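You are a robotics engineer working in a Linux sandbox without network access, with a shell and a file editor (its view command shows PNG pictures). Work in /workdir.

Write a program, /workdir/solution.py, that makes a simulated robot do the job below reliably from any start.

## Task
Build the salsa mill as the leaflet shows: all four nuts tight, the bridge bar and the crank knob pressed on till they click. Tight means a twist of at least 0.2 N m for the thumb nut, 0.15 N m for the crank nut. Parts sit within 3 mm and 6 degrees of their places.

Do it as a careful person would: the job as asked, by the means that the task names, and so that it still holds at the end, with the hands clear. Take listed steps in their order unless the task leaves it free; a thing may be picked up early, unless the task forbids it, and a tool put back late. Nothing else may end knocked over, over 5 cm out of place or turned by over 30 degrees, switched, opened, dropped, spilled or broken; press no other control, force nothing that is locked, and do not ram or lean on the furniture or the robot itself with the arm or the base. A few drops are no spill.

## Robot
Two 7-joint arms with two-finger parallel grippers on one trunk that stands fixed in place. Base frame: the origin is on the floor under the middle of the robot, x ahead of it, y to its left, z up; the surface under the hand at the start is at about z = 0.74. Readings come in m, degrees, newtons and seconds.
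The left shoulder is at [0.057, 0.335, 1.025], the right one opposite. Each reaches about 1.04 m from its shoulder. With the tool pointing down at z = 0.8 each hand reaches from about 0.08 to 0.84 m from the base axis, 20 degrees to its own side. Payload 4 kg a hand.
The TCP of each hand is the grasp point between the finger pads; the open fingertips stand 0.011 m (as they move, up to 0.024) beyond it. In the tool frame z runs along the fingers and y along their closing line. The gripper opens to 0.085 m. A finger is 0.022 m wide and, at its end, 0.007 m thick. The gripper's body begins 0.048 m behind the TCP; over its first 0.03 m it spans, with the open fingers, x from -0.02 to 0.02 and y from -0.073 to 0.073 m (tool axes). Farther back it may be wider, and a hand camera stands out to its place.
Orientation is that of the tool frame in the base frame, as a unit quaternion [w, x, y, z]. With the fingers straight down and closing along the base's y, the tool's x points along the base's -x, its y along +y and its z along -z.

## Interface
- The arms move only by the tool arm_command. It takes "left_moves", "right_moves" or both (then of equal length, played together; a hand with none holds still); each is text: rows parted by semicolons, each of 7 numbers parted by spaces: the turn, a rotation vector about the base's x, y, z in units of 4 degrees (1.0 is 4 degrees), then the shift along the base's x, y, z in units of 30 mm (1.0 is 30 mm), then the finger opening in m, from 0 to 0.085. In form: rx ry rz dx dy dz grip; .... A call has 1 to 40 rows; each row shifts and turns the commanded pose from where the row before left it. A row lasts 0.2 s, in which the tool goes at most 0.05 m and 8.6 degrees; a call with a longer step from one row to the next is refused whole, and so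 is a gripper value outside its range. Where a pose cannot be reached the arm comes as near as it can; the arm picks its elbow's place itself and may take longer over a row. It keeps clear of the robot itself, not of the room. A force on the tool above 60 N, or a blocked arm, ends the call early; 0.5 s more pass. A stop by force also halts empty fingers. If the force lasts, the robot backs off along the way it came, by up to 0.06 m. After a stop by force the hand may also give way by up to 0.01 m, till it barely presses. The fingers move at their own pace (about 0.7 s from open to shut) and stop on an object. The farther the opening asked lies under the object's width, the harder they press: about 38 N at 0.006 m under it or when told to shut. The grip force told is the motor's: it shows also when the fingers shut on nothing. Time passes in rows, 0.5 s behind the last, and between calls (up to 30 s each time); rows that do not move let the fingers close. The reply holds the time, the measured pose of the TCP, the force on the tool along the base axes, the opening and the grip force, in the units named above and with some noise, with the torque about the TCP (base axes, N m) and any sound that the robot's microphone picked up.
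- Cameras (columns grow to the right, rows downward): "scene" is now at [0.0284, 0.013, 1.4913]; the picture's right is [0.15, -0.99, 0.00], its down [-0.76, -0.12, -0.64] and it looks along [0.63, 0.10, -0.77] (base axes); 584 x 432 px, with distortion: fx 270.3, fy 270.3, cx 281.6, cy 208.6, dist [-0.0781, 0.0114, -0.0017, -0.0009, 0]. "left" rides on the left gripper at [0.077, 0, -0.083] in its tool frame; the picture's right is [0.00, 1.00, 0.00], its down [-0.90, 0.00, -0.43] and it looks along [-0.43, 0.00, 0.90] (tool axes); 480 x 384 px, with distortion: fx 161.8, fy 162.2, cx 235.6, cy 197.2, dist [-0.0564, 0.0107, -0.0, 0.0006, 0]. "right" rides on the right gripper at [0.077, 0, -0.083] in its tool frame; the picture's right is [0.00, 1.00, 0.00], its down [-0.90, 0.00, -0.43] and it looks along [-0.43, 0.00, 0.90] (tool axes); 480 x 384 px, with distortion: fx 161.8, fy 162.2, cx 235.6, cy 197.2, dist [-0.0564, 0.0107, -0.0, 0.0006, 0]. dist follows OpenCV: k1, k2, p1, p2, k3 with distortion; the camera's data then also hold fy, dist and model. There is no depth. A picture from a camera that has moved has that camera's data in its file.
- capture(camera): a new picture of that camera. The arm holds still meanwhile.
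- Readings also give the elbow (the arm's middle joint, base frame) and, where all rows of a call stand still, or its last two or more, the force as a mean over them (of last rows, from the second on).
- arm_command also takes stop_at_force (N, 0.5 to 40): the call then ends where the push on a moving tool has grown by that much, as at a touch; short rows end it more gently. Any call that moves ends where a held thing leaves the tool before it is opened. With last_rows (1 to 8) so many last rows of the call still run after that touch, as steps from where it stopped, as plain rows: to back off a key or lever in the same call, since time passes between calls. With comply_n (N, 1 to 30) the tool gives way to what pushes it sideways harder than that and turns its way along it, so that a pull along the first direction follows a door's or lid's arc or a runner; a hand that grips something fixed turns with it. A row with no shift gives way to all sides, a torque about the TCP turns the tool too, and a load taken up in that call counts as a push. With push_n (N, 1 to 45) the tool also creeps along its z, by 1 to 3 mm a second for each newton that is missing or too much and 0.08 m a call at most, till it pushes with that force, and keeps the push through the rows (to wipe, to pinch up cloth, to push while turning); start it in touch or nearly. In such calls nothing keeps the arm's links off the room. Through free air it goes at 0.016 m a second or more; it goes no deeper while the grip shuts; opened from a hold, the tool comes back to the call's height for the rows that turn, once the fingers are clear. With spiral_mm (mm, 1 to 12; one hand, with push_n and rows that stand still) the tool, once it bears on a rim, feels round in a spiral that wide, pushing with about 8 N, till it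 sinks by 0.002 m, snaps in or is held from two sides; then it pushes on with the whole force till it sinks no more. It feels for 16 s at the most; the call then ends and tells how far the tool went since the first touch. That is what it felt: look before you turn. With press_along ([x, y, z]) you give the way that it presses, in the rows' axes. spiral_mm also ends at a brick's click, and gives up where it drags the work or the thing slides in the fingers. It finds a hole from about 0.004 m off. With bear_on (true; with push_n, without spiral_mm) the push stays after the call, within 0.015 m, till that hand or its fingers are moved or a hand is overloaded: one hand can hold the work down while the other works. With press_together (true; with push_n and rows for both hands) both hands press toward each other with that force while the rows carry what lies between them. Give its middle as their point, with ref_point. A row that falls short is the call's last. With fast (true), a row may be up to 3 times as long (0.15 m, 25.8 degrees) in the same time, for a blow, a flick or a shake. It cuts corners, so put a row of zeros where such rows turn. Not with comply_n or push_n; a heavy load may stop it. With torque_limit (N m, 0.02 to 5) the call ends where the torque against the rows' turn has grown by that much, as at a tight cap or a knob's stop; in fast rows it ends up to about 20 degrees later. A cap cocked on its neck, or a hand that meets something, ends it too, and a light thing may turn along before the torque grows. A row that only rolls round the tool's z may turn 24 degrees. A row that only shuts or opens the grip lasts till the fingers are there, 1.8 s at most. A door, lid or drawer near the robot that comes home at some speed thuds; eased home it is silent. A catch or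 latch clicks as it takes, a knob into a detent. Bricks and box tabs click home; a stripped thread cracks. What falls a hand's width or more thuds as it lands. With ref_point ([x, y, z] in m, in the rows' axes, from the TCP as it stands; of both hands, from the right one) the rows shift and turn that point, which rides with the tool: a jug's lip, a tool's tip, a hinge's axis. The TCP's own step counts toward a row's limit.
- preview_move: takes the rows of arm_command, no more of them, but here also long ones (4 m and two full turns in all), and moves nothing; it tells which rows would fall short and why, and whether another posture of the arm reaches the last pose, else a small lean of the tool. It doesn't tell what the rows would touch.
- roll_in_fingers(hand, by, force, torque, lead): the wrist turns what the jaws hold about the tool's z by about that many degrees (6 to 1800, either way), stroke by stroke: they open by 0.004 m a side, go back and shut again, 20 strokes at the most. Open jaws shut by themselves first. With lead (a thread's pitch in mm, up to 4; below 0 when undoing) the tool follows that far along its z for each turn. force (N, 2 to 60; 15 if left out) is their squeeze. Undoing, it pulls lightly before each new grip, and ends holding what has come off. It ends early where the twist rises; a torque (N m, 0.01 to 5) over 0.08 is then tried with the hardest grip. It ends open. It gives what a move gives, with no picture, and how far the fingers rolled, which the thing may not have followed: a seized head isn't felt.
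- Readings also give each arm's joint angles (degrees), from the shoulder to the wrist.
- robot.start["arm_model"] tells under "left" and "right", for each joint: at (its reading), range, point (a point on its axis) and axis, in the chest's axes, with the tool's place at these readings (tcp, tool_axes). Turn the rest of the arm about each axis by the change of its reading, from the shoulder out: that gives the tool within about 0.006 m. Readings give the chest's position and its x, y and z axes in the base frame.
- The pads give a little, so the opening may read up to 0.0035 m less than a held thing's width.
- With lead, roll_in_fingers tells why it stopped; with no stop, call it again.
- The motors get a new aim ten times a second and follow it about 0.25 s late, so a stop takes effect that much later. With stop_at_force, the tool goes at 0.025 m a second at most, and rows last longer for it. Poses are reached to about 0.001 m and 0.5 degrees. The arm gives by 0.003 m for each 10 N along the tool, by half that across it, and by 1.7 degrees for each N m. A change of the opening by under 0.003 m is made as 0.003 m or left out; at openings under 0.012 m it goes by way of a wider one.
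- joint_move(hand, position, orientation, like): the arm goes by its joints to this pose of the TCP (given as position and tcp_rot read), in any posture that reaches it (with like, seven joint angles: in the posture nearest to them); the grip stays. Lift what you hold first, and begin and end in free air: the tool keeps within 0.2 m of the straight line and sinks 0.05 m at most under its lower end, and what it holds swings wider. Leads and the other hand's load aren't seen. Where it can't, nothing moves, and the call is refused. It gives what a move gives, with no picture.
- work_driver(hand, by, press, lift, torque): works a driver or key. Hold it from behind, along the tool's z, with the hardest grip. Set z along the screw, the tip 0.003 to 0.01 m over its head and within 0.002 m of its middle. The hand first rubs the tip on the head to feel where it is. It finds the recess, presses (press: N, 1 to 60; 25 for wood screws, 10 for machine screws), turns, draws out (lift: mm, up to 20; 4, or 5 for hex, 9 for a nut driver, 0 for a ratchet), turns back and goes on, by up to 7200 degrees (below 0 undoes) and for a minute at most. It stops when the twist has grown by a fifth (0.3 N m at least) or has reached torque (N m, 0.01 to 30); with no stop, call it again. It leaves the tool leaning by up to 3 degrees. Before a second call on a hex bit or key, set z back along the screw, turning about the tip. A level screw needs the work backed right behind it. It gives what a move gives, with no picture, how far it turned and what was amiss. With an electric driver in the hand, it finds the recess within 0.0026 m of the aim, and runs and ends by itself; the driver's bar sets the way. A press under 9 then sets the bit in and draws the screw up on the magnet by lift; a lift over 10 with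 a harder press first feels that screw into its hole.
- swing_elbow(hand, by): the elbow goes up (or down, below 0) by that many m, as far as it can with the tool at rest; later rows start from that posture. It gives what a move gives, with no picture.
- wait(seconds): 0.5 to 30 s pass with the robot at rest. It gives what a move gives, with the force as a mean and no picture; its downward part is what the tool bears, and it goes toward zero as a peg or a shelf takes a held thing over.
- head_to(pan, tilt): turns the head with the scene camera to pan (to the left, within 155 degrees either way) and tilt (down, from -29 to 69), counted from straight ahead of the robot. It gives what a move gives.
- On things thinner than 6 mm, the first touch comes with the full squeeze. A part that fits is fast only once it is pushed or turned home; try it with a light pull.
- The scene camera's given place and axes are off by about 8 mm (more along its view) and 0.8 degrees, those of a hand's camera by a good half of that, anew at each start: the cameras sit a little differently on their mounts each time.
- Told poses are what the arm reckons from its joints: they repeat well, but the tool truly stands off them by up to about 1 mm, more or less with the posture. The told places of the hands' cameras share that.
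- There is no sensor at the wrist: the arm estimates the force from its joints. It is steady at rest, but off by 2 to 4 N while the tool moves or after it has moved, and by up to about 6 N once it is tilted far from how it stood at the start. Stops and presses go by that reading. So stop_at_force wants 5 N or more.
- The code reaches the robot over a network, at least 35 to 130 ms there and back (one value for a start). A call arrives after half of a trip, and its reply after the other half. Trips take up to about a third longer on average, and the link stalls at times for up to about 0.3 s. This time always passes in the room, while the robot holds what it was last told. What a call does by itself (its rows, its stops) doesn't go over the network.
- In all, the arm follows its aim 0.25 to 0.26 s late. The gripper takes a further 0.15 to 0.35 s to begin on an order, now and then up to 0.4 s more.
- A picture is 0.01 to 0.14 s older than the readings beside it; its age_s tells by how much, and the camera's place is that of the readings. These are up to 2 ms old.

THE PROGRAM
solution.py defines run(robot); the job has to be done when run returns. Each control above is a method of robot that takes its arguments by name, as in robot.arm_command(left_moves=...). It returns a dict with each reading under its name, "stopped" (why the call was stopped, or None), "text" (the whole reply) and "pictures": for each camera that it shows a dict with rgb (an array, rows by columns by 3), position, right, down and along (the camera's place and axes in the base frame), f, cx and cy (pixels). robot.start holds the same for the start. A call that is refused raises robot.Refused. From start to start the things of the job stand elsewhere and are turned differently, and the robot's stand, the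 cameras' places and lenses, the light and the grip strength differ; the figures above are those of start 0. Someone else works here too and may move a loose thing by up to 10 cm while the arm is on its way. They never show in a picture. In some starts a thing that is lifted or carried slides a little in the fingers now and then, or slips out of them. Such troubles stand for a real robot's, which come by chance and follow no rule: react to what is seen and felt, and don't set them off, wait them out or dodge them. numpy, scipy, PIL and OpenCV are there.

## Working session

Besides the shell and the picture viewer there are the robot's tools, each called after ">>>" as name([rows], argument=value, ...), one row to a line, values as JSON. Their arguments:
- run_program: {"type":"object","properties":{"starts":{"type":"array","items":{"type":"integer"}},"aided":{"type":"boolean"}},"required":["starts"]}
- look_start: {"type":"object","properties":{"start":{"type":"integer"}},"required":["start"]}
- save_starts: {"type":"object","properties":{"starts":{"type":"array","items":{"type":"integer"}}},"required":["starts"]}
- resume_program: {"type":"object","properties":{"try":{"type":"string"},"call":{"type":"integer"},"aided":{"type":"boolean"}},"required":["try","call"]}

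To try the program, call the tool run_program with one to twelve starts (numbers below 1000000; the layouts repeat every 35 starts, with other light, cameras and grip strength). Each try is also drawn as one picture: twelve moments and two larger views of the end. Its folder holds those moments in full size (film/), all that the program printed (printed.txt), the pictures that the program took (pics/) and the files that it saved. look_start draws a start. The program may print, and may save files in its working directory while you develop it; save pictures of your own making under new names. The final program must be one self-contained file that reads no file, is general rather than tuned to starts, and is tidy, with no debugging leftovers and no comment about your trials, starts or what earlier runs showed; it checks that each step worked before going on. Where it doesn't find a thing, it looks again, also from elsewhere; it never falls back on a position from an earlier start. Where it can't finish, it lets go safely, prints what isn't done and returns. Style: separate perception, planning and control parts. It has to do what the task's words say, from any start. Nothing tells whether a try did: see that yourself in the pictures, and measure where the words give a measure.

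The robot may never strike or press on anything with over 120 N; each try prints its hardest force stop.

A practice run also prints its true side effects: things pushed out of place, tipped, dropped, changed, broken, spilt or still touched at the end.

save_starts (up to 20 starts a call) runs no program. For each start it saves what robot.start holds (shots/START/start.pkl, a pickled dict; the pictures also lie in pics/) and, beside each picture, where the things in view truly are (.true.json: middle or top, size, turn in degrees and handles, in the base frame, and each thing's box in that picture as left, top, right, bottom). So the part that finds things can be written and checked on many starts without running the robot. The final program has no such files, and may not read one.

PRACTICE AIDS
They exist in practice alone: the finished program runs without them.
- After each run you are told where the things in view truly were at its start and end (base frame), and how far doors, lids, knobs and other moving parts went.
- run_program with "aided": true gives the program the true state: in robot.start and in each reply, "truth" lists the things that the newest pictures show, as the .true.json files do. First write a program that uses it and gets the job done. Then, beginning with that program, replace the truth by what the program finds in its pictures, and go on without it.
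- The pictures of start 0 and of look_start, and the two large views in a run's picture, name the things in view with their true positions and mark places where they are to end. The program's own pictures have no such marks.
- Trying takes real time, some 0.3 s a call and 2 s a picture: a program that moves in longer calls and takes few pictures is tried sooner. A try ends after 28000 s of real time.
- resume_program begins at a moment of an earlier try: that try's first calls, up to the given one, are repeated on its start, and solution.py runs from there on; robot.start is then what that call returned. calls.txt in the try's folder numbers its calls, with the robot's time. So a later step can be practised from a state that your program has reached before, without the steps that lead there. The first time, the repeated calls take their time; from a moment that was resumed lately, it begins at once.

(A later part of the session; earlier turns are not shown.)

```bash
cd /workdir; cat src/r_job.py; cat tools/devx.py; cat tools/lab.py; cat tools/nt.sh
```

```text
# ======================================================================================
# The job
# ======================================================================================

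CRANK_PLAY = 6.5  # by how much the shaft turns past a crank that is held, before its square bears


class GiveUp(Exception):
    """A step cannot be finished."""


class Job:
    """The steps of the leaflet. Each is checked, and tried again from a fresh look if it did not work."""

    def __init__(self, robot):
        self.link, self.scene = Link(robot), Scene()
        self.hands = Skills(self.link, self.scene)
        self.planner = self.hands.planner
        self.last_seen = {}

    def persist(self, what, attempt, tries=10):
        """Repeats an attempt till it returns something."""
        for _ in range(tries):
            try:
                self.hands.empty_hands()
                result = attempt()
                if result:
                    return result
            except Setback as setback:
                if str(setback) != getattr(self, "said", None):  #DEV
                    self.said = str(setback)  #DEV
                    print(f"{what}: {setback}.")  #DEV
                note("SETBACK", setback)  #DEV
                if isinstance(setback, Dropped):
                    self.lose(setback.thing)
        raise GiveUp(what)

    # ---- knowing where things are ----

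    def take_stock(self):
        views = []
        for arm in self.hands.arms:
            own = self.hands.survey(arm)
            arm.camera.mount, doubt = calibrate_mount(own)
            arm.camera.grey = table_grey(own)
            note("mount", arm.name, mm(doubt, 2), len(own))  #DEV
            views += own
        self.scene.take_stock(views)
        return self.scene.of(BASE)

    def lose(self, thing):
        self.scene.things.remove(thing)
        self.last_seen[thing.kind] = thing.middle

    def hunt(self, kind):
        """Looks for a missing part: where it was last seen, round the mill, and then all over the table."""
        places = [self.last_seen.pop(kind)] if kind in self.last_seen else []
        for place in places:
            place = np.r_[place[:2], BOARD_Z + 0.02]
            search = self.scene.search_near(self.hands.look_at(place, 0.17, 3), place, 0.19)
            found = search.find(kind, highest=self.scene.top_near(place))
            if found:
                break
        else:
            views = [view for arm in self.hands.arms for view in self.hands.survey(arm)]
            found = Search(views, self.scene.low, self.scene.high, self.scene.things, self.scene.ruled_out).find(kind)
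        if not found:
            raise Setback(f"no {kind.name} is to be seen")
        self.scene.things += found

    def inspect(self, thing, seat=None):
        """Takes a close look at a loose thing, and at the mill if that is near; loses it if it is gone."""
        views = self.hands.look_at(thing.middle, 0.05 + 0.35 * thing.kind.shape.radius)
        if seat and seat.is_near(thing):
            if not self.scene.follow_seat(seat.host, views):
                self.hands.find_mill()
                raise Setback("the mill has moved")
            if self.scene.sits_at(thing, seat.nearest_goal(thing), views):
                return
        if not self.scene.confirm(thing, views):
            self.lose(thing)
            raise Setback(f"the {thing.kind.name} is not where it was")
        self.scene.refresh_neighbours(thing, views)

    # ---- steps ----

    def bring_base_near(self):
        """Makes one move toward having the base within easy reach; returns it once it is."""
        self.hands.find_mill()
        base = self.scene.base
        site = self.planner.mill_site(base)
        way = np.linspace(base.pose.p, base.pose.p if site is None else site, 8)
        if norm(way[-1] - way[0]) < 0.012:
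            self.planner.keep_clear = [base.pose.p]
            return base
        self.planner.keep_clear = list(way)
        for thing in self.scene.loose():
            if min(norm((thing.cloud - point)[:, :2], axis=1).min() for point in way[1:]) < 0.112:
                self.inspect(thing)
                self.hands.carry_out(self.planner.ways_aside(thing))
                return None
        self.hands.drag(base, unit(site - way[0]) * min(norm(site - way[0]), 0.07))
        return None

    def install(self, kind, seat):
        """Brings a part of this kind onto a seat, and sees it sit there."""
        def attempt():
            if not self.scene.loose(kind):
                self.hunt(kind)
            thing = min(self.scene.loose(kind), key=lambda thing: norm(thing.pose.p - seat.nearest_goal(thing).p))
            self.inspect(thing, seat)
            goal = seat.nearest_goal(thing)
            note("inspected", kind.name, mm(thing.pose.p), "off", mm(thing.pose.p - goal.p, 1), round(thing.pose.tilt, 1), round(misplacement(thing, goal), 2))  #DEV
            if misplacement(thing, goal) <= 1:
                self.scene.build_in(thing, seat.host, goal)
                return thing
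            self.hands.carry_out(self.planner.next_moves(thing, seat))
            return None
        return self.persist(f"put the {kind.name} in its place", attempt, 12)

    def tighten(self, nut, seated, pitch, torque, crank=None):
        """Screws a nut down to its seated height; with a crank, the other hand keeps that from turning."""
        hands, opening = self.hands, NUT_OPENING
        goal = nut.host.pose.inverse() @ nut.pose
        goal = Pose([*goal.p[:2], seated * MM])

        def attempt():
            holder, hold = self.planner.crank_holds(crank)[0][1:] if crank else (None, None)
            point = (nut.host.pose @ goal).apply(UP * 7 * MM)
            arm, tool = hands.upright_hand(point, opening, nut, holder and [hands.other(holder)])
            self.scene.follow_seat(nut.host, [arm.look()])
            tool = tool.shifted((nut.pose.p - point) * [1, 1, 0])
            try:
                if holder:
                    hands.travel(holder, backed_off(hold, 0.05), 0.035)
                    hands.close_in(holder, hold)
                    holder.grip(0.012)
                tight = hands.screw_down(arm, tool, pitch, torque)
            finally:
                hands.withdraw(arm, opening)
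                if holder and holder.is_at(hold, 0.03, 20):
                    hands.withdraw(holder, 0.035)
            views = hands.look_at(point, 0.05, arm=arm)
            self.scene.follow_seat(nut.host, views)
            return self.scene.nut_is_down(nut, nut.host.pose @ goal, views) and tight
        self.persist(f"tighten the {nut.kind.name}", attempt, 4)

    def centre(self, nut):
        """Draws the shaft by its nut back onto the base's axis, and with it the parts that have play round it."""
        shift = (self.scene.base.pose.p - nut.pose.p) * [1, 1, 0]
        note("X centre", mm(shift, 1))  #DEV
        if norm(shift) > 1.2 * MM:
            self.hands.draw(nut, shift)
            self.scene.shift(nut.host, nut.host.pose.shifted(shift))
        return True

    def click_on(self, kind, seat, spots):
        thing, spots = self.install(kind, seat), itertools.cycle(spots)

        def attempt():
            if not thing.clicked:
                self.hands.press(thing, next(spots))
            return thing.clicked
        self.persist(f"press the {kind.name} on till it clicks", attempt, 4)
        return thing

    def align(self, crank, knob, ring):
        """Sees that the crank points along the ring, as on the leaflet, and turns it there if it does not."""
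        def attempt():
            self.scene.follow_seat(crank, self.hands.look_at(crank.middle, 0.08))
            note("crank yaw", round(wrap(crank.pose.yaw - ring.pose.yaw), 1))  #DEV
            if abs(wrap(crank.pose.yaw - ring.pose.yaw)) < 2.5:
                return True
            self.hands.swing_crank(crank, knob, ring.pose.yaw)
            return False
        self.persist("turn the crank as the leaflet shows it", attempt, 5)

    def build(self):
        self.persist("find the base", self.take_stock, 2)
        base = self.persist("bring the base within reach", self.bring_base_near, 16)
        self.install(BOWL, seat_on(base, 20, 4, 3))
        for rod in RODS:
            self.install(LEG, seat_on(base, 20, 128, 40, rod))
        ring = self.install(RING, seat_on(base, 120, 28, 15, yaws=self.planner.ring_yaws(base)))
        for rod in RODS:
            self.tighten(self.install(THUMB_NUT, seat_on(base, 135.5, 12.5, 8, rod)), 128, 1.25 * MM, 0.3)
        hopper = self.install(HOPPER, seat_on(ring, -12, 20, 2.5, yaws=(0, 180)))
        sieve = self.install(SIEVE, seat_on(hopper, 4, 16, 8))
        along = hopper.pose.yaw - sieve.pose.yaw
        rotor = self.install(ROTOR, seat_on(sieve, 3, 23, 15, yaws=(along, along + 180)))
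        self.install(SPRING, seat_on(rotor, 30, 56, 30))
        self.click_on(BAR, seat_on(hopper, 60, 33, 3, yaws=(0, 180)), [(30, 0, 8), (-30, 0, 8)])
        ahead = 180 * round(wrap(ring.pose.yaw - rotor.pose.yaw) / 180)
        crank = self.install(CRANK, seat_on(rotor, 66, 20, 4, yaws=[ahead]))
        nut = self.install(CRANK_NUT, seat_on(rotor, 82, 5, 3.5))
        self.tighten(nut, 76, 1.0 * MM, 0.24, upright(crank.pose.p, ring.pose.yaw + CRANK_PLAY))
        self.persist("centre the shaft", lambda: self.centre(nut), 3)
        knob = self.click_on(KNOB, seat_on(crank, 8, 24, 14, (64, 0)), [(0, 0, 44)])
        self.align(crank, knob, ring)

    def clear_away(self):
        """Puts down what the hands hold and takes them well clear of the work."""
        for step in (self.hands.empty_hands, *(functools.partial(self.hands.park, arm) for arm in self.hands.arms)):
            try:
                step()
            except Setback as setback:
                print(f"While clearing away: {setback}.")


def run(robot):
    job = Job(robot)
    try:
        job.build()
        print("The salsa mill is built.")
    except GiveUp as step:
        print(f"Not done: could not {step}; the leaflet's later steps are left undone.")
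    finally:
        job.clear_away()


# ---- development only ----
import pickle, os, time
np.set_printoptions(precision=4, suppress=True, linewidth=170)
_call = Link.call
_N = [0, time.time()]
def _logged(self, name, **kw):
    r = _call(self, name, **kw)
    _N[0] += 1
    if r.get('truth'): self.truth = r['truth']
    with open('trace.txt', 'a') as f:
        if name == 'preview_move':
            if 'every row is in reach' not in r['text']: print(f"#{_N[0]} preview", r['text'][:400].replace('\n', ' | '), file=f)
        elif name != 'capture':
            h = 'left' if 'left_moves' in kw or kw.get('hand') == 'left' else 'right' if 'right_moves' in kw or 'hand' in kw else getattr(self, 'h', 'left')
            self.h = h
            extra = [l for l in r['text'].split('\n') if not l.startswith(('left_', 'right_', 't:', 'chest', 'head', 'left joints allow', 'right joints allow'))]
            opts = ' '.join(f'{k[:4]}={v}' for k, v in kw.items() if not k.endswith('_moves') and k != 'hand')
            n = kw.get(h + '_moves', '').count(';') + 1
            print(f"#{_N[0]} t={r['t']:.0f} {h[0]} {name[:4]}{n} {opts} p={mm(r[h+'_position'], 1)} F={r[h+'_wrist_force']} Tz={r[h+'_torque'][2]} w={r[h+'_gripper_width']*1e3:.1f} q={[round(x) for x in r[h+'_joint angles']]}", extra or '', file=f)
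        else:
            print(f"#{_N[0]} pic {kw['camera'][0]}", file=f)
    if name == 'capture':
        h = kw['camera']; os.makedirs('v', exist_ok=True); a = getattr(self, 'arms', {}).get(h)
        pickle.dump({'pic': r['pictures'][h], 'tcp': self.readings.get(h+'_position'), 'w': self.readings.get(h+'_gripper_width'), 'hand': h,
                     'mount': a and (a.camera.mount.p, a.camera.mount.R), 'grey': a and a.camera.grey, 'truth': r.get('truth'),
                     'things': [(t.kind.name, t.pose.p, t.pose.R, t.host and _S[0].things.index(t.host)) for t in _S[0].things],
                     'bounds': (_S[0].low, _S[0].high),
                     'load': a and a.load and (_S[0].things.index(a.load.thing), a.load.hold.p, a.load.hold.R, a.load.pinched, a.load.width)}, open(f'v/{_N[0]:04d}.pkl', 'wb'))
    return r
Link.call = _logged
_init = Arm.__init__
def _init2(self, link, name, *a):
    _init(self, link, name, *a); link.arms = {**getattr(link, 'arms', {}), name: self}
Arm.__init__ = _init2
_S = []
_sinit = Scene.__init__
def _sinit2(self): _sinit(self); _S.append(self)
Scene.__init__ = _sinit2
def mm(v, d=0): return '(' + ' '.join(f'{x*1e3:.{d}f}' for x in np.ravel(v)) + ')'
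def note(*a):
    with open('trace.txt', 'a') as f: print(f'== #{_N[0]} [{time.time()-_N[1]:.0f}/{time.process_time():.0f}]', *[str(x).replace('np.float64', '') for x in a], file=f)
import sys, glob, pickle, os
sys.path.insert(0,'/workdir/tools')
_src=''.join(open(f).read() for f in sorted(glob.glob('/workdir/src/*.py')))
exec(compile(_src,'/workdir/build_src.py','exec')); open('/workdir/build_src.py','w').write(_src)
from mont import mont
VERB=[True]
def note(*a):
    if VERB[0]: print(*a)
def mm(v,d=0): return '('+' '.join(f'{x*1e3:.{d}f}' for x in np.ravel(v))+')'
np.set_printoptions(precision=4, suppress=True, linewidth=170)
def q2R(q): return Rotation.from_quat([q[1], q[2], q[3], q[0]]).as_matrix()
def overlay(view,items,size=460,pad=1.12,gain=1.15,draw=True,centre=None,half=None,label=None):
    if centre is None:
        uv=np.vstack([view.project(p.apply(s.cloud)) for s,p in items[:1]]); uv=uv[uv[:,0]>-500]
        if not len(uv): uv=np.array([[0,0],[480,384]])
        centre=(uv.min(0)+uv.max(0))/2; half=min(max((uv.max(0)-uv.min(0)).max()/2*pad+3,12),260)
    k=size/2/half
    M=np.array([[k,0,size/2-k*centre[0]],[0,k,size/2-k*centre[1]]])
    im=cv2.convertScaleAbs(cv2.warpAffine(view.rgb[:,:,::-1],M,(size,size),flags=cv2.INTER_CUBIC),alpha=gain)
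    for s,p in (items if draw else []):
        P,_,_,o=s.edges(p.local(view.pose.p)); P=p.apply(P); ok=view.shows(P,[(a,b) for a,b in items if b is not p])
        for q,oo in zip(view.project(P[ok])@M[:,:2].T+M[:,2],o[ok]):
            cv2.circle(im,(int(q[0]*8),int(q[1]*8)),8,(0,255,0) if oo else (255,200,0),-1,cv2.LINE_AA,3)
    cv2.putText(im,label or getattr(view,'name',''),(4,16),0,0.55,(255,0,255),2)
    return im
def fit_circle(views,shape,pose,r,z,at=(0,0),fixz=False):
    out=[]
    for blur in (1.5,1.0,0.6,0.5):
        A=[];O=[];S=[]
        class C:
            middle=np.zeros(3)
            def edges(s,eye):
                P,o=Lathe([(0,0),(1,0),(0,1)],at).ring(r*MM,z*MM,1*MM)
                ok=shape.first_hit(eye,P-eye)>1-0.003/np.linalg.norm(eye-P,axis=1)
                return P[ok],np.cross(UP,o)[ok],o[ok],np.ones(ok.sum(),bool)
        e=Edges(C(),pose,views,2.5*blur+1)
        if e.count<10: return '(-)'
        o=pose.local(e.points)-[at[0]*MM,at[1]*MM,0]; o[:,2]=0; o=unit(o)@pose.R.T
        J=np.c_[(e.motion[:,:3]*o).sum(1),e.motion[:,:3]@pose.axis]*MM; x=np.zeros(2)
        for it in range(8):
            w=e.strengths*np.exp(-0.5*((e.offsets-(J@x)[:,None])/blur)**2); w/=w.sum(1,keepdims=True)+0.25
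            x=np.linalg.solve((J*w.sum(1)[:,None]).T@J+np.diag([1e-3,1e6 if fixz else 1e-1]),J.T@(w*e.offsets).sum(1))
        r+=x[0]; z+=x[1]
    return f'({r:.1f},{z:.1f}|{w.sum(1).mean():.2f})'
def mkview(q,cam=None):
    if cam is None:
        cam=Camera()
        if q.get('mount'): cam.mount=Pose(*q['mount'])
        if q.get('grey') is not None: cam.grey=q['grey']
    v=View(q['pic'],cam,q['tcp'],q['w']); v.truth=q.get('truth'); v.arm=q['hand']; return v
def LV(run,n):
    v=mkview(pickle.load(open(glob.glob(f'/workdir/runs/{run}*/v/{n:04d}.pkl')[0],'rb'))); v.name=f'{run[:3]}:{n}'; return v
def raw(v,s=1.0,gain=1.15):
    im=cv2.convertScaleAbs(cv2.resize(v.rgb[:,:,::-1],None,fx=s,fy=s,interpolation=cv2.INTER_CUBIC),alpha=gain); cv2.putText(im,getattr(v,'name',''),(4,16),0,0.55,(255,0,255),2); return im
def show(ims,cols=3,out='m'):
    mont(ims,f'/workdir/view/{out}.png',cols)
NAMES={'mill base':'base','catch bowl':'bowl','mill leg':'leg','carrier ring':'ring','hopper':'hopper','sieve disc':'sieve','paddle rotor':'rotor','coil spring':'spring','crank arm':'crank','thumb nut':'thumb nut','bridge bar':'bar','crank nut':'crank nut','crank knob':'knob'}
def data(s):
    D=pickle.load(open('/workdir/tools/data.pkl','rb'))[s]; V=[]; C={h:Camera() for h in ('left','right')}
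    for f in sorted(glob.glob(f"/workdir/runs/{D['run']}/v/*.pkl")):
        q=pickle.load(open(f,'rb'))
        if q['hand']!='scene':
            v=mkview(q,C[q['hand']]); v.name=f"{s}:{int(f[-8:-4])}"; V.append(v)
    for h in C: C[h].mount=Pose(*D[h]); C[h].grey=table_grey([v for v in V if v.arm==h])
    return V,[dict(t,kind=NAMES[t['name']]) for t in D['truth'] if t['name'] in NAMES]
def survey_only(V):
    return [v for h in ('left','right') for v in [v for v in V if v.arm==h][:-5]]
STARTS=[0,1,2,3,4,5,6,7,11,13,14,15,16,17,18,19]
def tpose(t):
    off={'ring':(0,-.011),'crank':(-.032,0)}.get(t['kind'],(0,0))
    return upright([*t['centre'][:2], t['foot_top_z'][0]], t['yaw'])@Pose([off[0], off[1], 0])
KINDS={k.name:k for k in PARTS}; SHAPES={k.name:k.shape for k in PARTS}
ALL={k.name:k for k in PARTS+[LEAFLET]+list(BOARDS.values())}
def LS(run,n):
    """view + believed scene (+ load) at a picture"""
    q=pickle.load(open(glob.glob(f'/workdir/runs/{run}*/v/{n:04d}.pkl')[0],'rb')); v=mkview(q); v.name=f'{run}:{n}'
    S=Scene(); S.low,S.high=q['bounds']; S.things=[Thing(ALL[a],Pose(p,R)) for a,p,R,h in q['things']]
    for t,(a,p,R,h) in zip(S.things,q['things']): t.host=None if h is None else S.things[h]
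    L=None
    if q['load']:
        i,p,R,pin_,w=q['load']; L=Load.__new__(Load); L.thing,L.hold,L.pinched,L.width=S.things[i],Pose(p,R),pin_,w; L.thing.pose=v.tool@L.hold
    return v,S,L
#!/bin/bash
# notes around the k-th match: nt.sh RUN PATTERN before after [k] [all]
f=/workdir/runs/$1/trace.txt
if [ -n "$6" ]; then g='.'; else g='^==|roll|push|heard|preview|left the'; fi
grep -E "$g" $f | grep -v ' wait' | sed -E "s/ q=\[[^]]*\]//; s/ \[[0-9]+\/[0-9]+\]//; s/^== //; s/; the commanded pose now lies on the row's line, as far along as the tool got//; s/the force on the tool changed by as much as was asked/FORCE/; s/ \((left|right) hand\)//; s/ t=[0-9]+//; s/  +/ /g" > /tmp/nt.txt
n=$(grep -nE "$2" /tmp/nt.txt | sed -n "${5:-1}p" | cut -d: -f1)
a=$((n-$3)); [ $a -lt 1 ] && a=1
sed -n "${a},$((n+$4))p" /tmp/nt.txt | cut -c1-${W:-200}
```

```bash
cd /workdir; grep -E '^==' runs/019_start12/trace.txt | head -40 | cut -c1-220; ls runs/019_start12/v | head -30 | tr '\n' ' '
```

```text
== #28 [52/3] mount left (1.97) 9
== #56 [101/6] mount right (0.97) 9
== #56 [119/13] find base 3 [(0.73, '(728 103 812)', 0), (0.73, '(728 103 812)', 0)] 1
== #56 [141/19] find ring 3 [(0.71, '(711 441 771)', 0), (0.71, '(711 441 771)', 0)] 1
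== #56 [142/20] board ring 0.46 0 (702 441 764) -90
== #56 [207/37] find bar 18 [(0.79, '(529 -111 767)', 0), (0.78, '(529 -111 767)', 0)] 0
== #56 [217/41] find hopper 3 [(0.67, '(763 -152 790)', 0), (0.67, '(763 -152 790)', 0)] 1
== #56 [219/41] find bowl 4 [(0.67, '(512 164 767)', 0), (0.67, '(512 164 767)', 0)] 1
== #56 [221/42] find sieve 6 [(0.74, '(626 -86 765)', 0), (0.74, '(626 -86 765)', 0)] 1
== #56 [226/44] find crank 6 [(0.72, '(509 -263 781)', 0), (0.4, '(947 -290 759)', 38)] 1
== #56 [227/45] find leg 3 [(0.76, '(661 265 802)', 0), (0.76, '(781 265 801)', 0), (0.73, '(721 265 801)', 0)] 3
== #56 [228/46] find rotor 3 [(0.76, '(630 -408 783)', 0), (0.76, '(630 -408 783)', 0)] 1
== #56 [229/46] find knob 6 [(0.77, '(607 -235 766)', 84), (0.5, '(608 -235 764)', 95)] 1
== #56 [230/47] find thumb nut 12 [(0.77, '(559 402 758)', 0), (0.77, '(559 402 758)', 0), (0.7, '(721 327 758)', 0), (0.7, '(721 327 758)', 0)] 3
== #56 [231/48] find crank nut 6 [(0.69, '(796 -362 758)', 0), (0.69, '(796 -362 758)', 0)] 1
== #56 [231/48] find spring 6 [(0.64, '(681 -328 765)', 0), (0.64, '(681 -328 765)', 0)] 1
== #66 [270/50]   mill 0.74 (-0.3 0.0 0.4) -0.1 (728.1 102.9 737.9)
== #73 [284/50] find bowl 1 [(0.74, '(512 164 767)', 0)] 1
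== #73 [286/52] plan bowl left aside 0.3 lean [0, 0] open (19)
== #77 [293/53] still there bowl 0.75 (-0.1 -0.1 0.1) 0.3
== #84 [303/53] in hand bowl 0.67 6 (-0.0 -1.0 -0.9) [-0.2 -0.4  0.8]
== #87 [312/53] in hand bowl 0.72 6 (-0.1 0.1 0.1) [ 0.2  0.1 -0.1]
== #90 [318/53] lowered False (-0.2 0.1 -2.4)
== #103 [349/55]   mill 0.74 (0.4 -0.0 0.1) 0.1 (728.5 102.9 738.0)
== #111 [366/55] find sieve 1 [(0.81, '(627 -86 766)', 0)] 1
== #111 [368/57] plan sieve right aside 0.4 lean [0, 0] open (29)
== #115 [378/57] still there sieve 0.82 (0.4 0.4 0.2) 0.1
== #122 [391/57] in hand sieve 0.76 6 (0.4 0.5 -0.3) [-0.1  0.1  0. ]
== #126 [402/57] in hand sieve 0.83 6 (-0.1 0.1 0.2) [0.1 0.1 0. ]
== #129 [407/57] lowered False (-0.3 -0.4 1.5)
== #142 [434/59]   mill 0.73 (-0.0 0.2 -0.0) -0.1 (728.5 103.1 738.0)
== #142 [436/61] drag left 0.9 (-67 -21 0)
== #146 [448/62] still there base 0.82 (-0.4 -0.4 0.2) 0.4
== #163 [481/63]   mill 0.76 (18.1 -11.2 0.0) -16.1 (683.1 76.0 738.2)
== #164 [488/65] drag right 0.9 (-69 -12 0)
== #168 [496/66] still there base 0.74 (0.5 -0.3 1.3) 0.3
== #186 [542/67]   mill 0.75 (7.9 -10.0 -1.5) -9.6 (628.1 53.6 738.1)
== #187 [551/70] drag right 0.9 (-60 -0 0)
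== #191 [559/70] still there base 0.75 (0.6 -0.0 1.2) 0.3
== #209 [602/72]   mill 0.74 (5.8 -9.9 -1.2) -8.3 (580.4 42.7 738.1)
0004.pkl 0007.pkl 0010.pkl 0013.pkl 0016.pkl 0019.pkl 0022.pkl 0025.pkl 0028.pkl 0032.pkl 0035.pkl 0038.pkl 0041.pkl 0044.pkl 0047.pkl 0050.pkl 0053.pkl 0056.pkl 0060.pkl 0063.pkl 0066.pkl 0070.pkl 0073.pkl 0077.pkl 0084.pkl 0087.pkl 0097.pkl 0100.pkl 0103.pkl 0108.pkl 
```

```bash
cd /workdir; W=210 tools/nt.sh 019_start6 'inspected knob' 3 70
```

```text
#786 nut 0.77 (-0.7 0.2 -0.3)
#786 X centre (-2.2 -0.7 -0.0)
#803 find knob 1 [(0.71, '(718 -345 753)', 84)] 1
#803 inspected knob (719 -367 751) off (213.0 -431.0 -173.0) 83.6 137.36
#803 plan knob right seat 2.5 lean [39, 48] open (42)
#807 still there knob 0.62 (-0.5 0.4 0.3) 1.4
#814 in hand knob 0.73 6 (-0.0 -0.3 0.3) [-0. -2.8 -0.3]
#817 in hand knob 0.74 6 (-0.2 -0.1 -0.1) [ 0.6 0.3 -0. ]
#817 mill 0.67 (0.2 -0.3 -1.6) -0.4 (529.7 123.0 739.6)
#817 part rotor 0.84 (0.2 0.1 0.0) -0.9 0.0
#817 part crank 0.47 (0.1 -0.1 -0.0) -2.7 5.7
#820 lowered True (0.1 0.8 28.2)
#821 r arm_3 push=10 spir=3.0 pres=[0, 0, -1] p=(503.6 56.2 990.7) F=[-1.7, -2.3, 1.3] Tz=-0.24 w=28.1 ['the right tool went since the first touch: [-0.0077, 0.0056, -0.0076]', 'stopped in row 3: it sank and be
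#821 spiral (-7.5 6.3 20.5)
#825 in hand knob 0.62 6 (0.2 -0.3 0.6) [ 0.2 0.3 -0. ]
#825 mill 0.56 (-0.2 -3.0 1.1) 0.6 (529.5 120.1 740.7)
#825 part rotor 0.75 (0.4 0.3 0.0) -0.8 0.0
#825 part crank 0.51 (0.0 0.3 0.0) -3.6 5.2
#828 lowered False (0.3 0.7 -3.1)
#837 mill 0.46 (-0.4 1.7 -0.2) 0.1 (529.1 121.7 740.5)
#837 part rotor 0.49 (-0.1 -0.4 0.0) 1.2 0.0
#837 part crank 0.26 (-0.4 -0.4 -0.0) 1.8 5.8
#837 sits knob 0.29 (0.0 2.6 0.8) 2.1 [(0.31, '(-7 1 6)'), (0.31, '(-4 3 16)'), (0.32, '(-1 1 22)')]
#837 find knob 19 [(0.81, '(505 133 869)', 84), (0.58, '(501 52 898)', 165)] 1
#837 inspected knob (510 154 867) off (9.1 89.1 -57.1) 83.6 25.58
#837 SETBACK no grasp is within reach
#844 find knob 1 [((0.67), '(504 134 869)', 84)] 1
#844 inspected knob (509 156 867) off (7.6 90.2 -57.1) 83.6 25.86
#844 SETBACK no grasp is within reach
#850 find knob 1 [((0.65), '(504 134 869)', 84)] 1
#850 inspected knob (509 156 867) off (7.8 90.5 -57.1) 83.6 25.94
#850 SETBACK no grasp is within reach
#856 find knob 19 [((0.61), '(505 135 868)', 84), ((0.45), '(522 154 856)', 99)] 1
#856 inspected knob (512 156 865) off (10.7 90.2 -58.5) 83.6 25.94
#856 SETBACK no grasp is within reach
#862 find knob 1 [((0.65), '(504 135 868)', 84)] 1
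#862 inspected knob (509 156 866) off (8.1 90.5 -57.6) 83.6 25.96
#862 SETBACK no grasp is within reach
#868 find knob 19 [(0.66, '(475 69 830)', 0), ((0.62), '(504 134 869)', 84)] 1
#868 inspected knob (509 156 867) off (7.5 90.4 -56.8) 83.6 25.93
#868 SETBACK no grasp is within reach
#874 find knob 1 [((0.67), '(504 135 868)', 84)] 1
#874 inspected knob (509 156 866) off (8.0 90.6 -57.7) 83.6 25.98
#874 SETBACK no grasp is within reach
#880 find knob 19 [(0.68, '(475 69 830)', 0), ((0.62), '(504 135 869)', 84)] 1
#880 inspected knob (509 156 866) off (7.9 90.6 -57.5) 83.6 26.0
#880 SETBACK no grasp is within reach
#886 find knob 19 [(0.67, '(475 69 830)', 0), ((0.6), '(505 133 872)', 84)] 1
#886 inspected knob (511 154 870) off (9.7 89.0 -54.1) 83.6 25.57
#886 SETBACK no grasp is within reach
#892 find knob 1 [((0.66), '(504 134 870)', 84)] 1
#892 inspected knob (509 156 867) off (7.5 90.2 -56.6) 83.6 25.86
#892 SETBACK no grasp is within reach
#898 find knob 1 [((0.65), '(505 135 867)', 84)] 1
#898 inspected knob (512 155 865) off (11.2 90.1 -58.9) 83.6 25.95
#898 SETBACK no grasp is within reach
```

```bash
cd /workdir; cat tools/ov.py | head -30; W=200 tools/nt.sh 019_start6 'inspected crank ' 1 60 1 | head -70
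```

```text
import sys; sys.path.insert(0,'/workdir/tools')
from lab import *
import argparse
a=argparse.ArgumentParser(); a.add_argument('run'); a.add_argument('n',nargs='+',type=int); a.add_argument('-k',default='base'); a.add_argument('-c',type=int,default=3); a.add_argument('-s',type=int,default=460); a.add_argument('-p',type=float,default=1.12); a.add_argument('-r',action='store_true'); a.add_argument('-g',type=float,default=1.15)
a=a.parse_args()
if os.path.exists('/workdir/view/m.png'): os.remove('/workdir/view/m.png')
ims=[]
for n in a.n:
    v,S,L=LS(a.run,n)
    c=[t for t in S.things if t.kind.name==a.k] or S.things
    t=L.thing if L and L.thing in c else min(c,key=lambda t:norm(t.middle-v.tool.p))
    items=[(t.kind.shape,t.pose)]+[(o.kind.shape,o.pose) for o in S.things if o is not t and o.near(t,0.02) and o.kind in PARTS]
    if a.r: ims.append(overlay(v,items,a.s,a.p,a.g,draw=False))
    ims.append(overlay(v,items,a.s,a.p,a.g))
show(ims,a.c)
#693 find crank 1 [(0.71, '(400 -234 780)', 5)] 1
#693 inspected crank (399 -201 765) off (-133.4 -328.3 -157.8) 5.4 101.24
#693 plan crank right seat 2.5 lean [18, 15] open (36)
#698 still there crank 0.81 (0.5 -0.5 -0.4) 1.0
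#705 in hand crank 0.77 6 (-0.3 -0.5 0.9) [ 2.9 -4.4 -0.4]
#708 in hand crank 0.69 6 (-0.0 -0.2 -0.5) [-0.1 0.4 -0. ]
#708 mill 0.73 (-0.2 -0.7 -0.5) -0.1 (529.9 124.3 741.1)
#708 part rotor 0.0 (0.0 0.0 0.0) 0.0 0.0
#711 lowered True (0.4 0.3 4.8)
#712 r arm_3 push=10 spir=3.0 pres=[0, 0, -1] p=(518.5 84.3 942.8) F=[2.4, 1.9, 6.3] Tz=0.12 w=22.0 ['the right tool went since the first touch: [-0.0023, -0.0049, -0.0002]']
#712 spiral (-1.9 -5.5 -4.0)
#722 mill 0.57 (-1.4 -1.9 0.4) -0.2 (528.6 122.3 741.5)
#722 part rotor 0.58 (-1.4 -0.5 0.0) 0.7 0.0
#722 sits crank 0.72 (0.5 -0.3 2.3) 4.0 [(0.66, '(1 -1 3)'), (0.63, '(1 -1 3)'), (0.48, '(4 -2 21)')]
#722 inspected crank (530 124 925) off (0.5 -0.3 2.3) 4.0 0.52
#730 find crank nut 1 [((0.76), '(461 -190 759)', 0)] 1
#730 inspected crank nut (461 -190 751) off (-68.7 -313.6 -187.1) 0.0 91.74
#730 plan crank nut right seat 1.4 lean [15, 15] open (40)
#734 still there crank nut 0.78 (-0.1 -0.4 0.3) 0.8
#741 in hand crank nut 0.7 6 (-0.2 -0.2 -0.0) [-0.7 -3.8 -0. ]
#744 in hand crank nut 0.69 6 (0.0 -0.1 -0.4) [-0.1 -0.4 -0. ]
#744 mill 0.68 (-0.2 -0.5 -0.7) -0.1 (528.4 121.8 740.8)
#744 part rotor 0.66 (0.0 0.1 -0.0) 0.3 0.0
#744 part crank 0.74 (0.1 -0.6 0.0) -0.1 1.7
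#747 lowered False (-0.5 -0.1 -1.7)
#756 mill 0.6 (0.1 1.1 0.5) 0.4 (528.4 122.9 741.3)
#756 part rotor 0.57 (0.4 -0.1 -0.0) -0.1 0.0
#756 part crank 0.67 (-1.1 0.9 0.0) -0.0 3.2
#756 sits crank nut 0.75 (0.2 -0.3 -0.4) 2.0 [(0.75, '(0 -0 -0)'), (0.34, '(-0 -0 12)'), (0.3, '(1 -2 24)')]
#756 inspected crank nut (530 124 938) off (0.2 -0.3 -0.4) 2.0 0.2
#760 mill 0.66 (-0.3 0.2 -0.1) -0.0 (528.1 123.1 741.2)
#760 part rotor 0.62 (0.1 -0.3 -0.0) -0.2 0.0
#760 part crank 0.77 (-0.3 0.2 0.0) 0.6 2.9
#769 l roll1 by=720 lead=1.0 torq=0.24 p=(530.4 124.8 960.7) F=[0.1, 0.7, 3.2] Tz=0.15 w=41.2 ['fingers rolled: 720.0', 'strokes: 5']
#771 l roll1 by=720 lead=1.0 torq=0.24 p=(530.4 125.7 960.9) F=[-1.9, 1.6, 2.5] Tz=-0.06 w=41.2 ['fingers rolled: 720.0', 'strokes: 5']
#773 l roll1 by=720 lead=1.0 torq=0.24 p=(531.0 123.8 962.7) F=[-1.1, 0.2, 3.9] Tz=-0.04 w=41.2 ['fingers rolled: 720.0', 'strokes: 5']
#775 l roll1 by=720 lead=1.0 torq=0.24 p=(530.8 123.9 963.2) F=[-2.2, -1.0, 2.0] Tz=-0.15 w=41.2 ['fingers rolled: 9.0', 'strokes: 2', 'stopped: the twist at the wrist rose to the torque asked for']
#786 mill 0.58 (1.4 0.2 0.0) -0.0 (529.5 123.3 741.2)
#786 part rotor 0.65 (1.2 -0.5 0.0) -4.0 0.0
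#786 part crank 0.5 (0.3 0.3 0.0) 1.0 5.6
#786 nut 0.77 (-0.7 0.2 -0.3)
#786 X centre (-2.2 -0.7 -0.0)
#803 find knob 1 [(0.71, '(718 -345 753)', 84)] 1
#803 inspected knob (719 -367 751) off (213.0 -431.0 -173.0) 83.6 137.36
#803 plan knob right seat 2.5 lean [39, 48] open (42)
#807 still there knob 0.62 (-0.5 0.4 0.3) 1.4
#814 in hand knob 0.73 6 (-0.0 -0.3 0.3) [-0. -2.8 -0.3]
#817 in hand knob 0.74 6 (-0.2 -0.1 -0.1) [ 0.6 0.3 -0. ]
#817 mill 0.67 (0.2 -0.3 -1.6) -0.4 (529.7 123.0 739.6)
#817 part rotor 0.84 (0.2 0.1 0.0) -0.9 0.0
#817 part crank 0.47 (0.1 -0.1 -0.0) -2.7 5.7
#820 lowered True (0.1 0.8 28.2)
#821 r arm_3 push=10 spir=3.0 pres=[0, 0, -1] p=(503.6 56.2 990.7) F=[-1.7, -2.3, 1.3] Tz=-0.24 w=28.1 ['the right tool went since the first touch: [-0.0077, 0.0056, -0.0076]', 'stopped in row 3: it s
#821 spiral (-7.5 6.3 20.5)
#825 in hand knob 0.62 6 (0.2 -0.3 0.6) [ 0.2 0.3 -0. ]
#825 mill 0.56 (-0.2 -3.0 1.1) 0.6 (529.5 120.1 740.7)
#825 part rotor 0.75 (0.4 0.3 0.0) -0.8 0.0
#825 part crank 0.51 (0.0 0.3 0.0) -3.6 5.2
#828 lowered False (0.3 0.7 -3.1)
#837 mill 0.46 (-0.4 1.7 -0.2) 0.1 (529.1 121.7 740.5)
#837 part rotor 0.49 (-0.1 -0.4 0.0) 1.2 0.0
#837 part crank 0.26 (-0.4 -0.4 -0.0) 1.8 5.8
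```

```bash
cd /workdir; export OMP_NUM_THREADS=1; python3 tools/ov.py 019_start6 786 817 825 837 -k crank -r -c 4 -s 400 -p 1.5; ls runs/019_start6/v | tail -45 | tr '\n' ' '
```

```text
0690.pkl 0693.pkl 0698.pkl 0705.pkl 0708.pkl 0719.pkl 0722.pkl 0727.pkl 0730.pkl 0734.pkl 0741.pkl 0744.pkl 0753.pkl 0756.pkl 0760.pkl 0783.pkl 0786.pkl 0800.pkl 0803.pkl 0807.pkl 0814.pkl 0817.pkl 0825.pkl 0834.pkl 0837.pkl 0841.pkl 0844.pkl 0847.pkl 0850.pkl 0853.pkl 0856.pkl 0859.pkl 0862.pkl 0865.pkl 0868.pkl 0871.pkl 0874.pkl 0877.pkl 0880.pkl 0883.pkl 0886.pkl 0889.pkl 0892.pkl 0895.pkl 0898.pkl 
```

View /workdir/view/m.png

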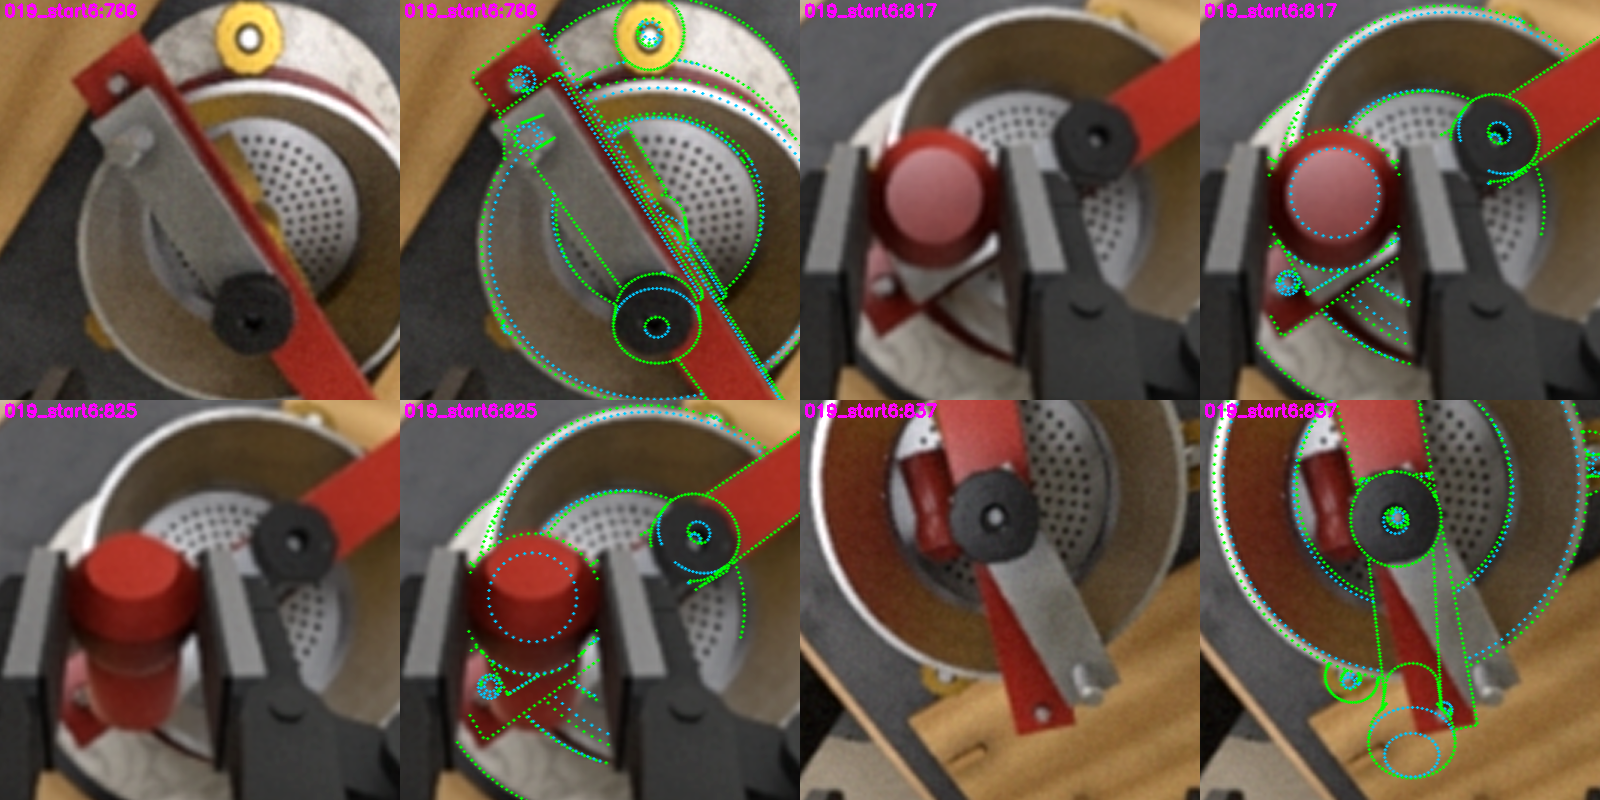

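```bash
cd /workdir; export OMP_NUM_THREADS=1; ls runs/019_start6; for s in 0 6 7 9 15 18 19; do echo "--- $s"; grep -E '^==' runs/019_start$s/trace.txt | sed -E 's/ \[[0-9]+\/[0-9]+\]//; s/^== //' | awk '/ nut 0/{buf=""} {buf=buf"\n"$0} END{print buf}' | grep -E 'knob|crank|lowered|spiral|centre' | head -24 | cut -c1-150; done
```

```text
calls.txt
film
film.png
pics
printed.txt
solution.py
trace.txt
v
--- 0
#818 X centre (-0.9 1.6 -0.0)
#836 find knob 1 [(0.79, '(619 -268 764)', 84)] 1
#836 inspected knob (607 -250 762) off (94.1 -393.5 -166.9) 83.6 115.59
#836 plan knob right aside 6.6 lean [6, 6] open (58)
#840 still there knob 0.76 (-0.2 -0.2 -0.0) 0.9
#847 in hand knob 0.82 6 (-0.1 -0.3 0.3) [-0.8  0.5 -1.3]
#850 in hand knob 0.82 6 (-0.2 -0.4 -1.0) [-1.8  0.4 -0.5]
#853 lowered False (0.6 0.1 -0.4)
#861 find knob 1 [(0.77, '(678 -87 765)', 84)] 1
#861 inspected knob (659 -76 762) off (146.0 -220.1 -166.8) 83.6 75.47
#861 plan knob right aside 5.6 lean [6, 6] open (42)
#865 still there knob 0.78 (-0.4 -0.2 -0.7) 0.4
#872 in hand knob 0.81 6 (-0.1 -0.1 0.8) [0.  0.7 0.1]
#875 in hand knob 0.79 6 (0.0 -0.1 0.2) [-0.   0.1 -0.2]
#878 lowered False (0.8 0.9 -0.1)
#886 find knob 1 [(0.73, '(608 -186 765)', 84)] 1
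#886 inspected knob (589 -176 762) off (76.1 -319.4 -166.8) 83.6 93.81
#886 plan knob right seat 3.0 lean [24, 60] open (42)
#890 still there knob 0.71 (-0.7 0.6 -0.3) 0.1
#897 in hand knob 0.61 6 (-0.1 -0.2 0.4) [-0.  -1.  -0.2]
#900 in hand knob 0.6 6 (-0.4 -0.1 -0.1) [0.1 2.1 0. ]
#900   part crank 0.73 (-0.1 -0.0 0.0) -0.1 1.3
#903 lowered False (0.1 0.6 0.9)
#912   part crank 0.8 (-0.2 -1.0 0.0) -0.6 1.7
--- 6
#786 X centre (-2.2 -0.7 -0.0)
#803 find knob 1 [(0.71, '(718 -345 753)', 84)] 1
#803 inspected knob (719 -367 751) off (213.0 -431.0 -173.0) 83.6 137.36
#803 plan knob right seat 2.5 lean [39, 48] open (42)
#807 still there knob 0.62 (-0.5 0.4 0.3) 1.4
#814 in hand knob 0.73 6 (-0.0 -0.3 0.3) [-0.  -2.8 -0.3]
#817 in hand knob 0.74 6 (-0.2 -0.1 -0.1) [ 0.6  0.3 -0. ]
#817   part crank 0.47 (0.1 -0.1 -0.0) -2.7 5.7
#820 lowered True (0.1 0.8 28.2)
#821 spiral (-7.5 6.3 20.5)
#825 in hand knob 0.62 6 (0.2 -0.3 0.6) [ 0.2  0.3 -0. ]
#825   part crank 0.51 (0.0 0.3 0.0) -3.6 5.2
#828 lowered False (0.3 0.7 -3.1)
#837   part crank 0.26 (-0.4 -0.4 -0.0) 1.8 5.8
#837 sits knob 0.29 (0.0 2.6 0.8) 2.1 [(0.31, '(-7 1 6)'), (0.31, '(-4 3 16)'), (0.32, '(-1 1 22)')]
#837 find knob 19 [(0.81, '(505 133 869)', 84), (0.58, '(501 52 898)', 165)] 1
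#837 inspected knob (510 154 867) off (9.1 89.1 -57.1) 83.6 25.58
#844 find knob 1 [((0.67), '(504 134 869)', 84)] 1
#844 inspected knob (509 156 867) off (7.6 90.2 -57.1) 83.6 25.86
#850 find knob 1 [((0.65), '(504 134 869)', 84)] 1
#850 inspected knob (509 156 867) off (7.8 90.5 -57.1) 83.6 25.94
#856 find knob 19 [((0.61), '(505 135 868)', 84), ((0.45), '(522 154 856)', 99)] 1
#856 inspected knob (512 156 865) off (10.7 90.2 -58.5) 83.6 25.94
#862 find knob 1 [((0.65), '(504 135 868)', 84)] 1
--- 7
#792 X centre (-1.2 1.4 -0.0)
#809 find knob 1 [(0.77, '(536 -180 765)', 84)] 1
#809 inspected knob (515 -174 763) off (-40.3 -159.8 -166.4) 83.6 47.09
#809 plan knob right seat 3.0 lean [24, 61] open (42)
#813 still there knob 0.73 (-0.6 -0.1 -0.4) 0.4
#820 in hand knob 0.64 6 (0.0 -0.3 0.6) [ 0.  -1.3  0.1]
#823 in hand knob 0.7 6 (0.0 -0.2 0.6) [ 0.1  1.8 -0. ]
#823   part crank 0.79 (-0.2 0.1 0.0) 0.8 1.8
#826 lowered True (-0.1 -0.9 3.5)
#835   part crank 0.68 (0.7 -0.8 0.0) -1.1 1.1
#835 sits knob 0.63 (-0.1 -0.2 1.2) 0.7 [(0.63, '(-0 -0 1)'), (0.63, '(-0 -0 1)'), (0.29, '(0 2 27)')]
#835 inspected knob (556 -14 931) off (-0.1 -0.2 1.2) 0.6 0.27
#859   part crank 0.71 (0.2 -0.5 0.0) 0.5 2.7
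#859 crank yaw 1.7
--- 9
#718 X centre (-0.1 1.2 -0.0)
#726 find knob 1 [(0.68, '(664 -391 753)', 84)] 1
#726 inspected knob (655 -411 751) off (117.6 -433.9 -178.1) 83.6 128.44
#726 plan knob right seat 2.7 lean [24, 61] open (42)
#730 still there knob 0.7 (0.1 0.5 0.7) 0.6
#737 in hand knob 0.72 6 (0.5 -0.3 -0.5) [0.  0.9 0.1]
#740 in hand knob 0.72 6 (0.1 -0.3 0.7) [-0.  -0.4  0. ]
#740   part crank 0.77 (0.1 0.4 0.0) 0.8 1.5
#743 lowered False (0.3 -1.2 2.2)
#752   part crank 0.68 (-0.6 0.2 0.0) -0.8 5.3
#752 sits knob 0.65 (-1.1 0.1 1.4) 5.0 [(0.65, '(-1 0 1)'), (0.65, '(-1 0 2)'), (0.29, '(2 -0 25)')]
#752 inspected knob (538 24 933) off (-1.1 0.1 1.4) 1.5 0.5
#771   part crank 0.59 (0.5 -1.3 0.0) 3.0 2.5
#771 crank yaw -0.7
--- 15
#718 X centre (-1.5 1.1 -0.0)
#735 find knob 1 [(0.69, '(697 -521 754)', 84)] 1
#735 inspected knob (678 -531 752) off (114.0 -414.9 -177.2) 83.6 122.94
#735 plan knob right aside 6.3 lean [6, 6] open (58)
#739 still there knob 0.78 (-0.2 -0.4 0.1) 0.1
#746 in hand knob 0.81 6 (-0.3 0.0 -0.5) [1.  0.2 0.6]
#749 in hand knob 0.83 6 (-0.2 0.1 -0.1) [0.5 0.4 0.9]
#752 lowered False (0.3 -0.1 1.8)
#760 find knob 7 [(0.74, '(506 -384 765)', 84), (0.74, '(506 -384 765)', 84)] 1
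#760 inspected knob (486 -393 763) off (-77.2 -276.7 -166.4) 83.6 82.08
#760 plan knob right seat 2.6 lean [39, 44] open (42)
#764 still there knob 0.72 (-0.4 -0.0 0.5) 1.3
#771 in hand knob 0.72 6 (0.2 -0.6 0.1) [-0.1  0.8 -1.4]
#774 in hand knob 0.73 6 (0.1 -0.0 -0.9) [-1.8  1.7 -0. ]
#774   part crank 0.69 (0.6 -0.2 -0.0) 1.6 0.7
#777 lowered True (-0.2 0.1 4.0)
#785   part crank 0.8 (0.8 -1.0 0.0) 0.7 2.7
#785 sits knob 0.64 (0.7 -0.9 0.4) 2.9 [(0.64, '(1 -1 0)'), (0.64, '(1 -1 0)'), (0.27, '(-1 4 24)')]
#785 inspected knob (568 -119 932) off (0.7 -0.9 0.4) 0.7 0.33
#804   part crank 0.57 (0.4 -0.5 0.0) -0.1 2.5
#804 crank yaw 1.2
--- 18
#801 X centre (-1.3 -0.2 -0.0)
#818 find knob 1 [(0.75, '(533 -329 764)', 84)] 1
#818 inspected knob (555 -331 761) off (-42.5 -295.5 -162.8) 83.6 85.29
#818 plan knob right seat 3.4 lean [9, 70] open (42)
#822 still there knob 0.81 (0.0 0.0 0.2) 0.4
#829 in hand knob 0.75 6 (-0.2 -0.1 -0.0) [ 0.  -1.2 -0. ]
#832 in hand knob 0.75 6 (0.3 -0.0 -0.0) [-0.   0.9  0. ]
#832   part crank 0.22 (0.5 -0.4 0.0) 0.7 8.8
#835 lowered True (1.3 -0.2 28.6)
#836 spiral (-0.5 0.4 28.0)
#840 in hand knob 0.74 6 (-0.1 0.2 0.1) [-0.5 -2.5  0. ]
#852 in hand knob 0.77 6 (0.2 -0.1 0.1) [ 0.1  0.7 -0. ]
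#852   part crank 0.25 (0.0 -0.2 0.0) -2.8 7.4
#855 lowered True (1.2 -0.3 28.3)
#856 spiral (0.2 -2.5 27.8)
#860 in hand knob 0.82 6 (-0.4 -0.0 0.0) [ 0.1 -3.4 -0. ]
#860   part crank 0.23 (0.3 -0.4 0.0) 1.7 9.6
#863 lowered True (1.6 -0.6 28.7)
#864 spiral (2.1 0.9 28.1)
#864 SETBACK the knob does not go onto its seat
#868 in hand knob 0.85 6 (0.1 -0.2 0.2) [-0.  -0.9 -0. ]
#871 lowered False (-0.7 -1.0 -2.3)
#880 find knob 19 [(0.58, '(590 -293 773)', 0), (0.58, '(590 -293 773)', 0)] 1
#880 inspected knob (590 -293 751) off (-6.4 -257.9 -172.3) 0.0 73.71
--- 19
#772 X centre (0.0 -0.8 -0.0)
#780 find knob 1 [(0.77, '(479 -366 752)', 84)] 1
#780 inspected knob (480 -344 750) off (-68.5 -361.4 -176.2) 83.6 105.1
#780 plan knob right seat 2.8 lean [39, 44] open (42)
#784 still there knob 0.76 (-0.2 -0.2 0.1) 0.5
#791 in hand knob 0.73 6 (-0.0 0.3 -0.1) [ 0.  -0.7  0.5]
#794 in hand knob 0.75 6 (0.2 -0.0 -0.9) [ 0.3  1.5 -0. ]
#794   part crank 0.65 (0.4 -0.1 0.0) 0.1 3.5
#797 lowered True (1.0 -1.0 25.2)
#798 spiral (4.8 -4.4 3.7)
#808   part crank 0.64 (-0.1 0.2 -0.0) 3.4 4.7
#808 sits knob 0.63 (0.2 -2.1 3.6) 1.2 [(0.63, '(0 -2 4)'), (0.64, '(0 -2 4)'), (0.26, '(2 3 22)')]
#808 inspected knob (552 14 929) off (0.2 -2.1 3.6) 3.5 0.8
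#833   part crank 0.54 (1.2 0.2 0.0) 0.8 0.9
#833 crank yaw 4.4
#849   part crank 0.63 (-1.0 -1.2 0.0) 2.8 0.5
#849 crank yaw 1.3
```

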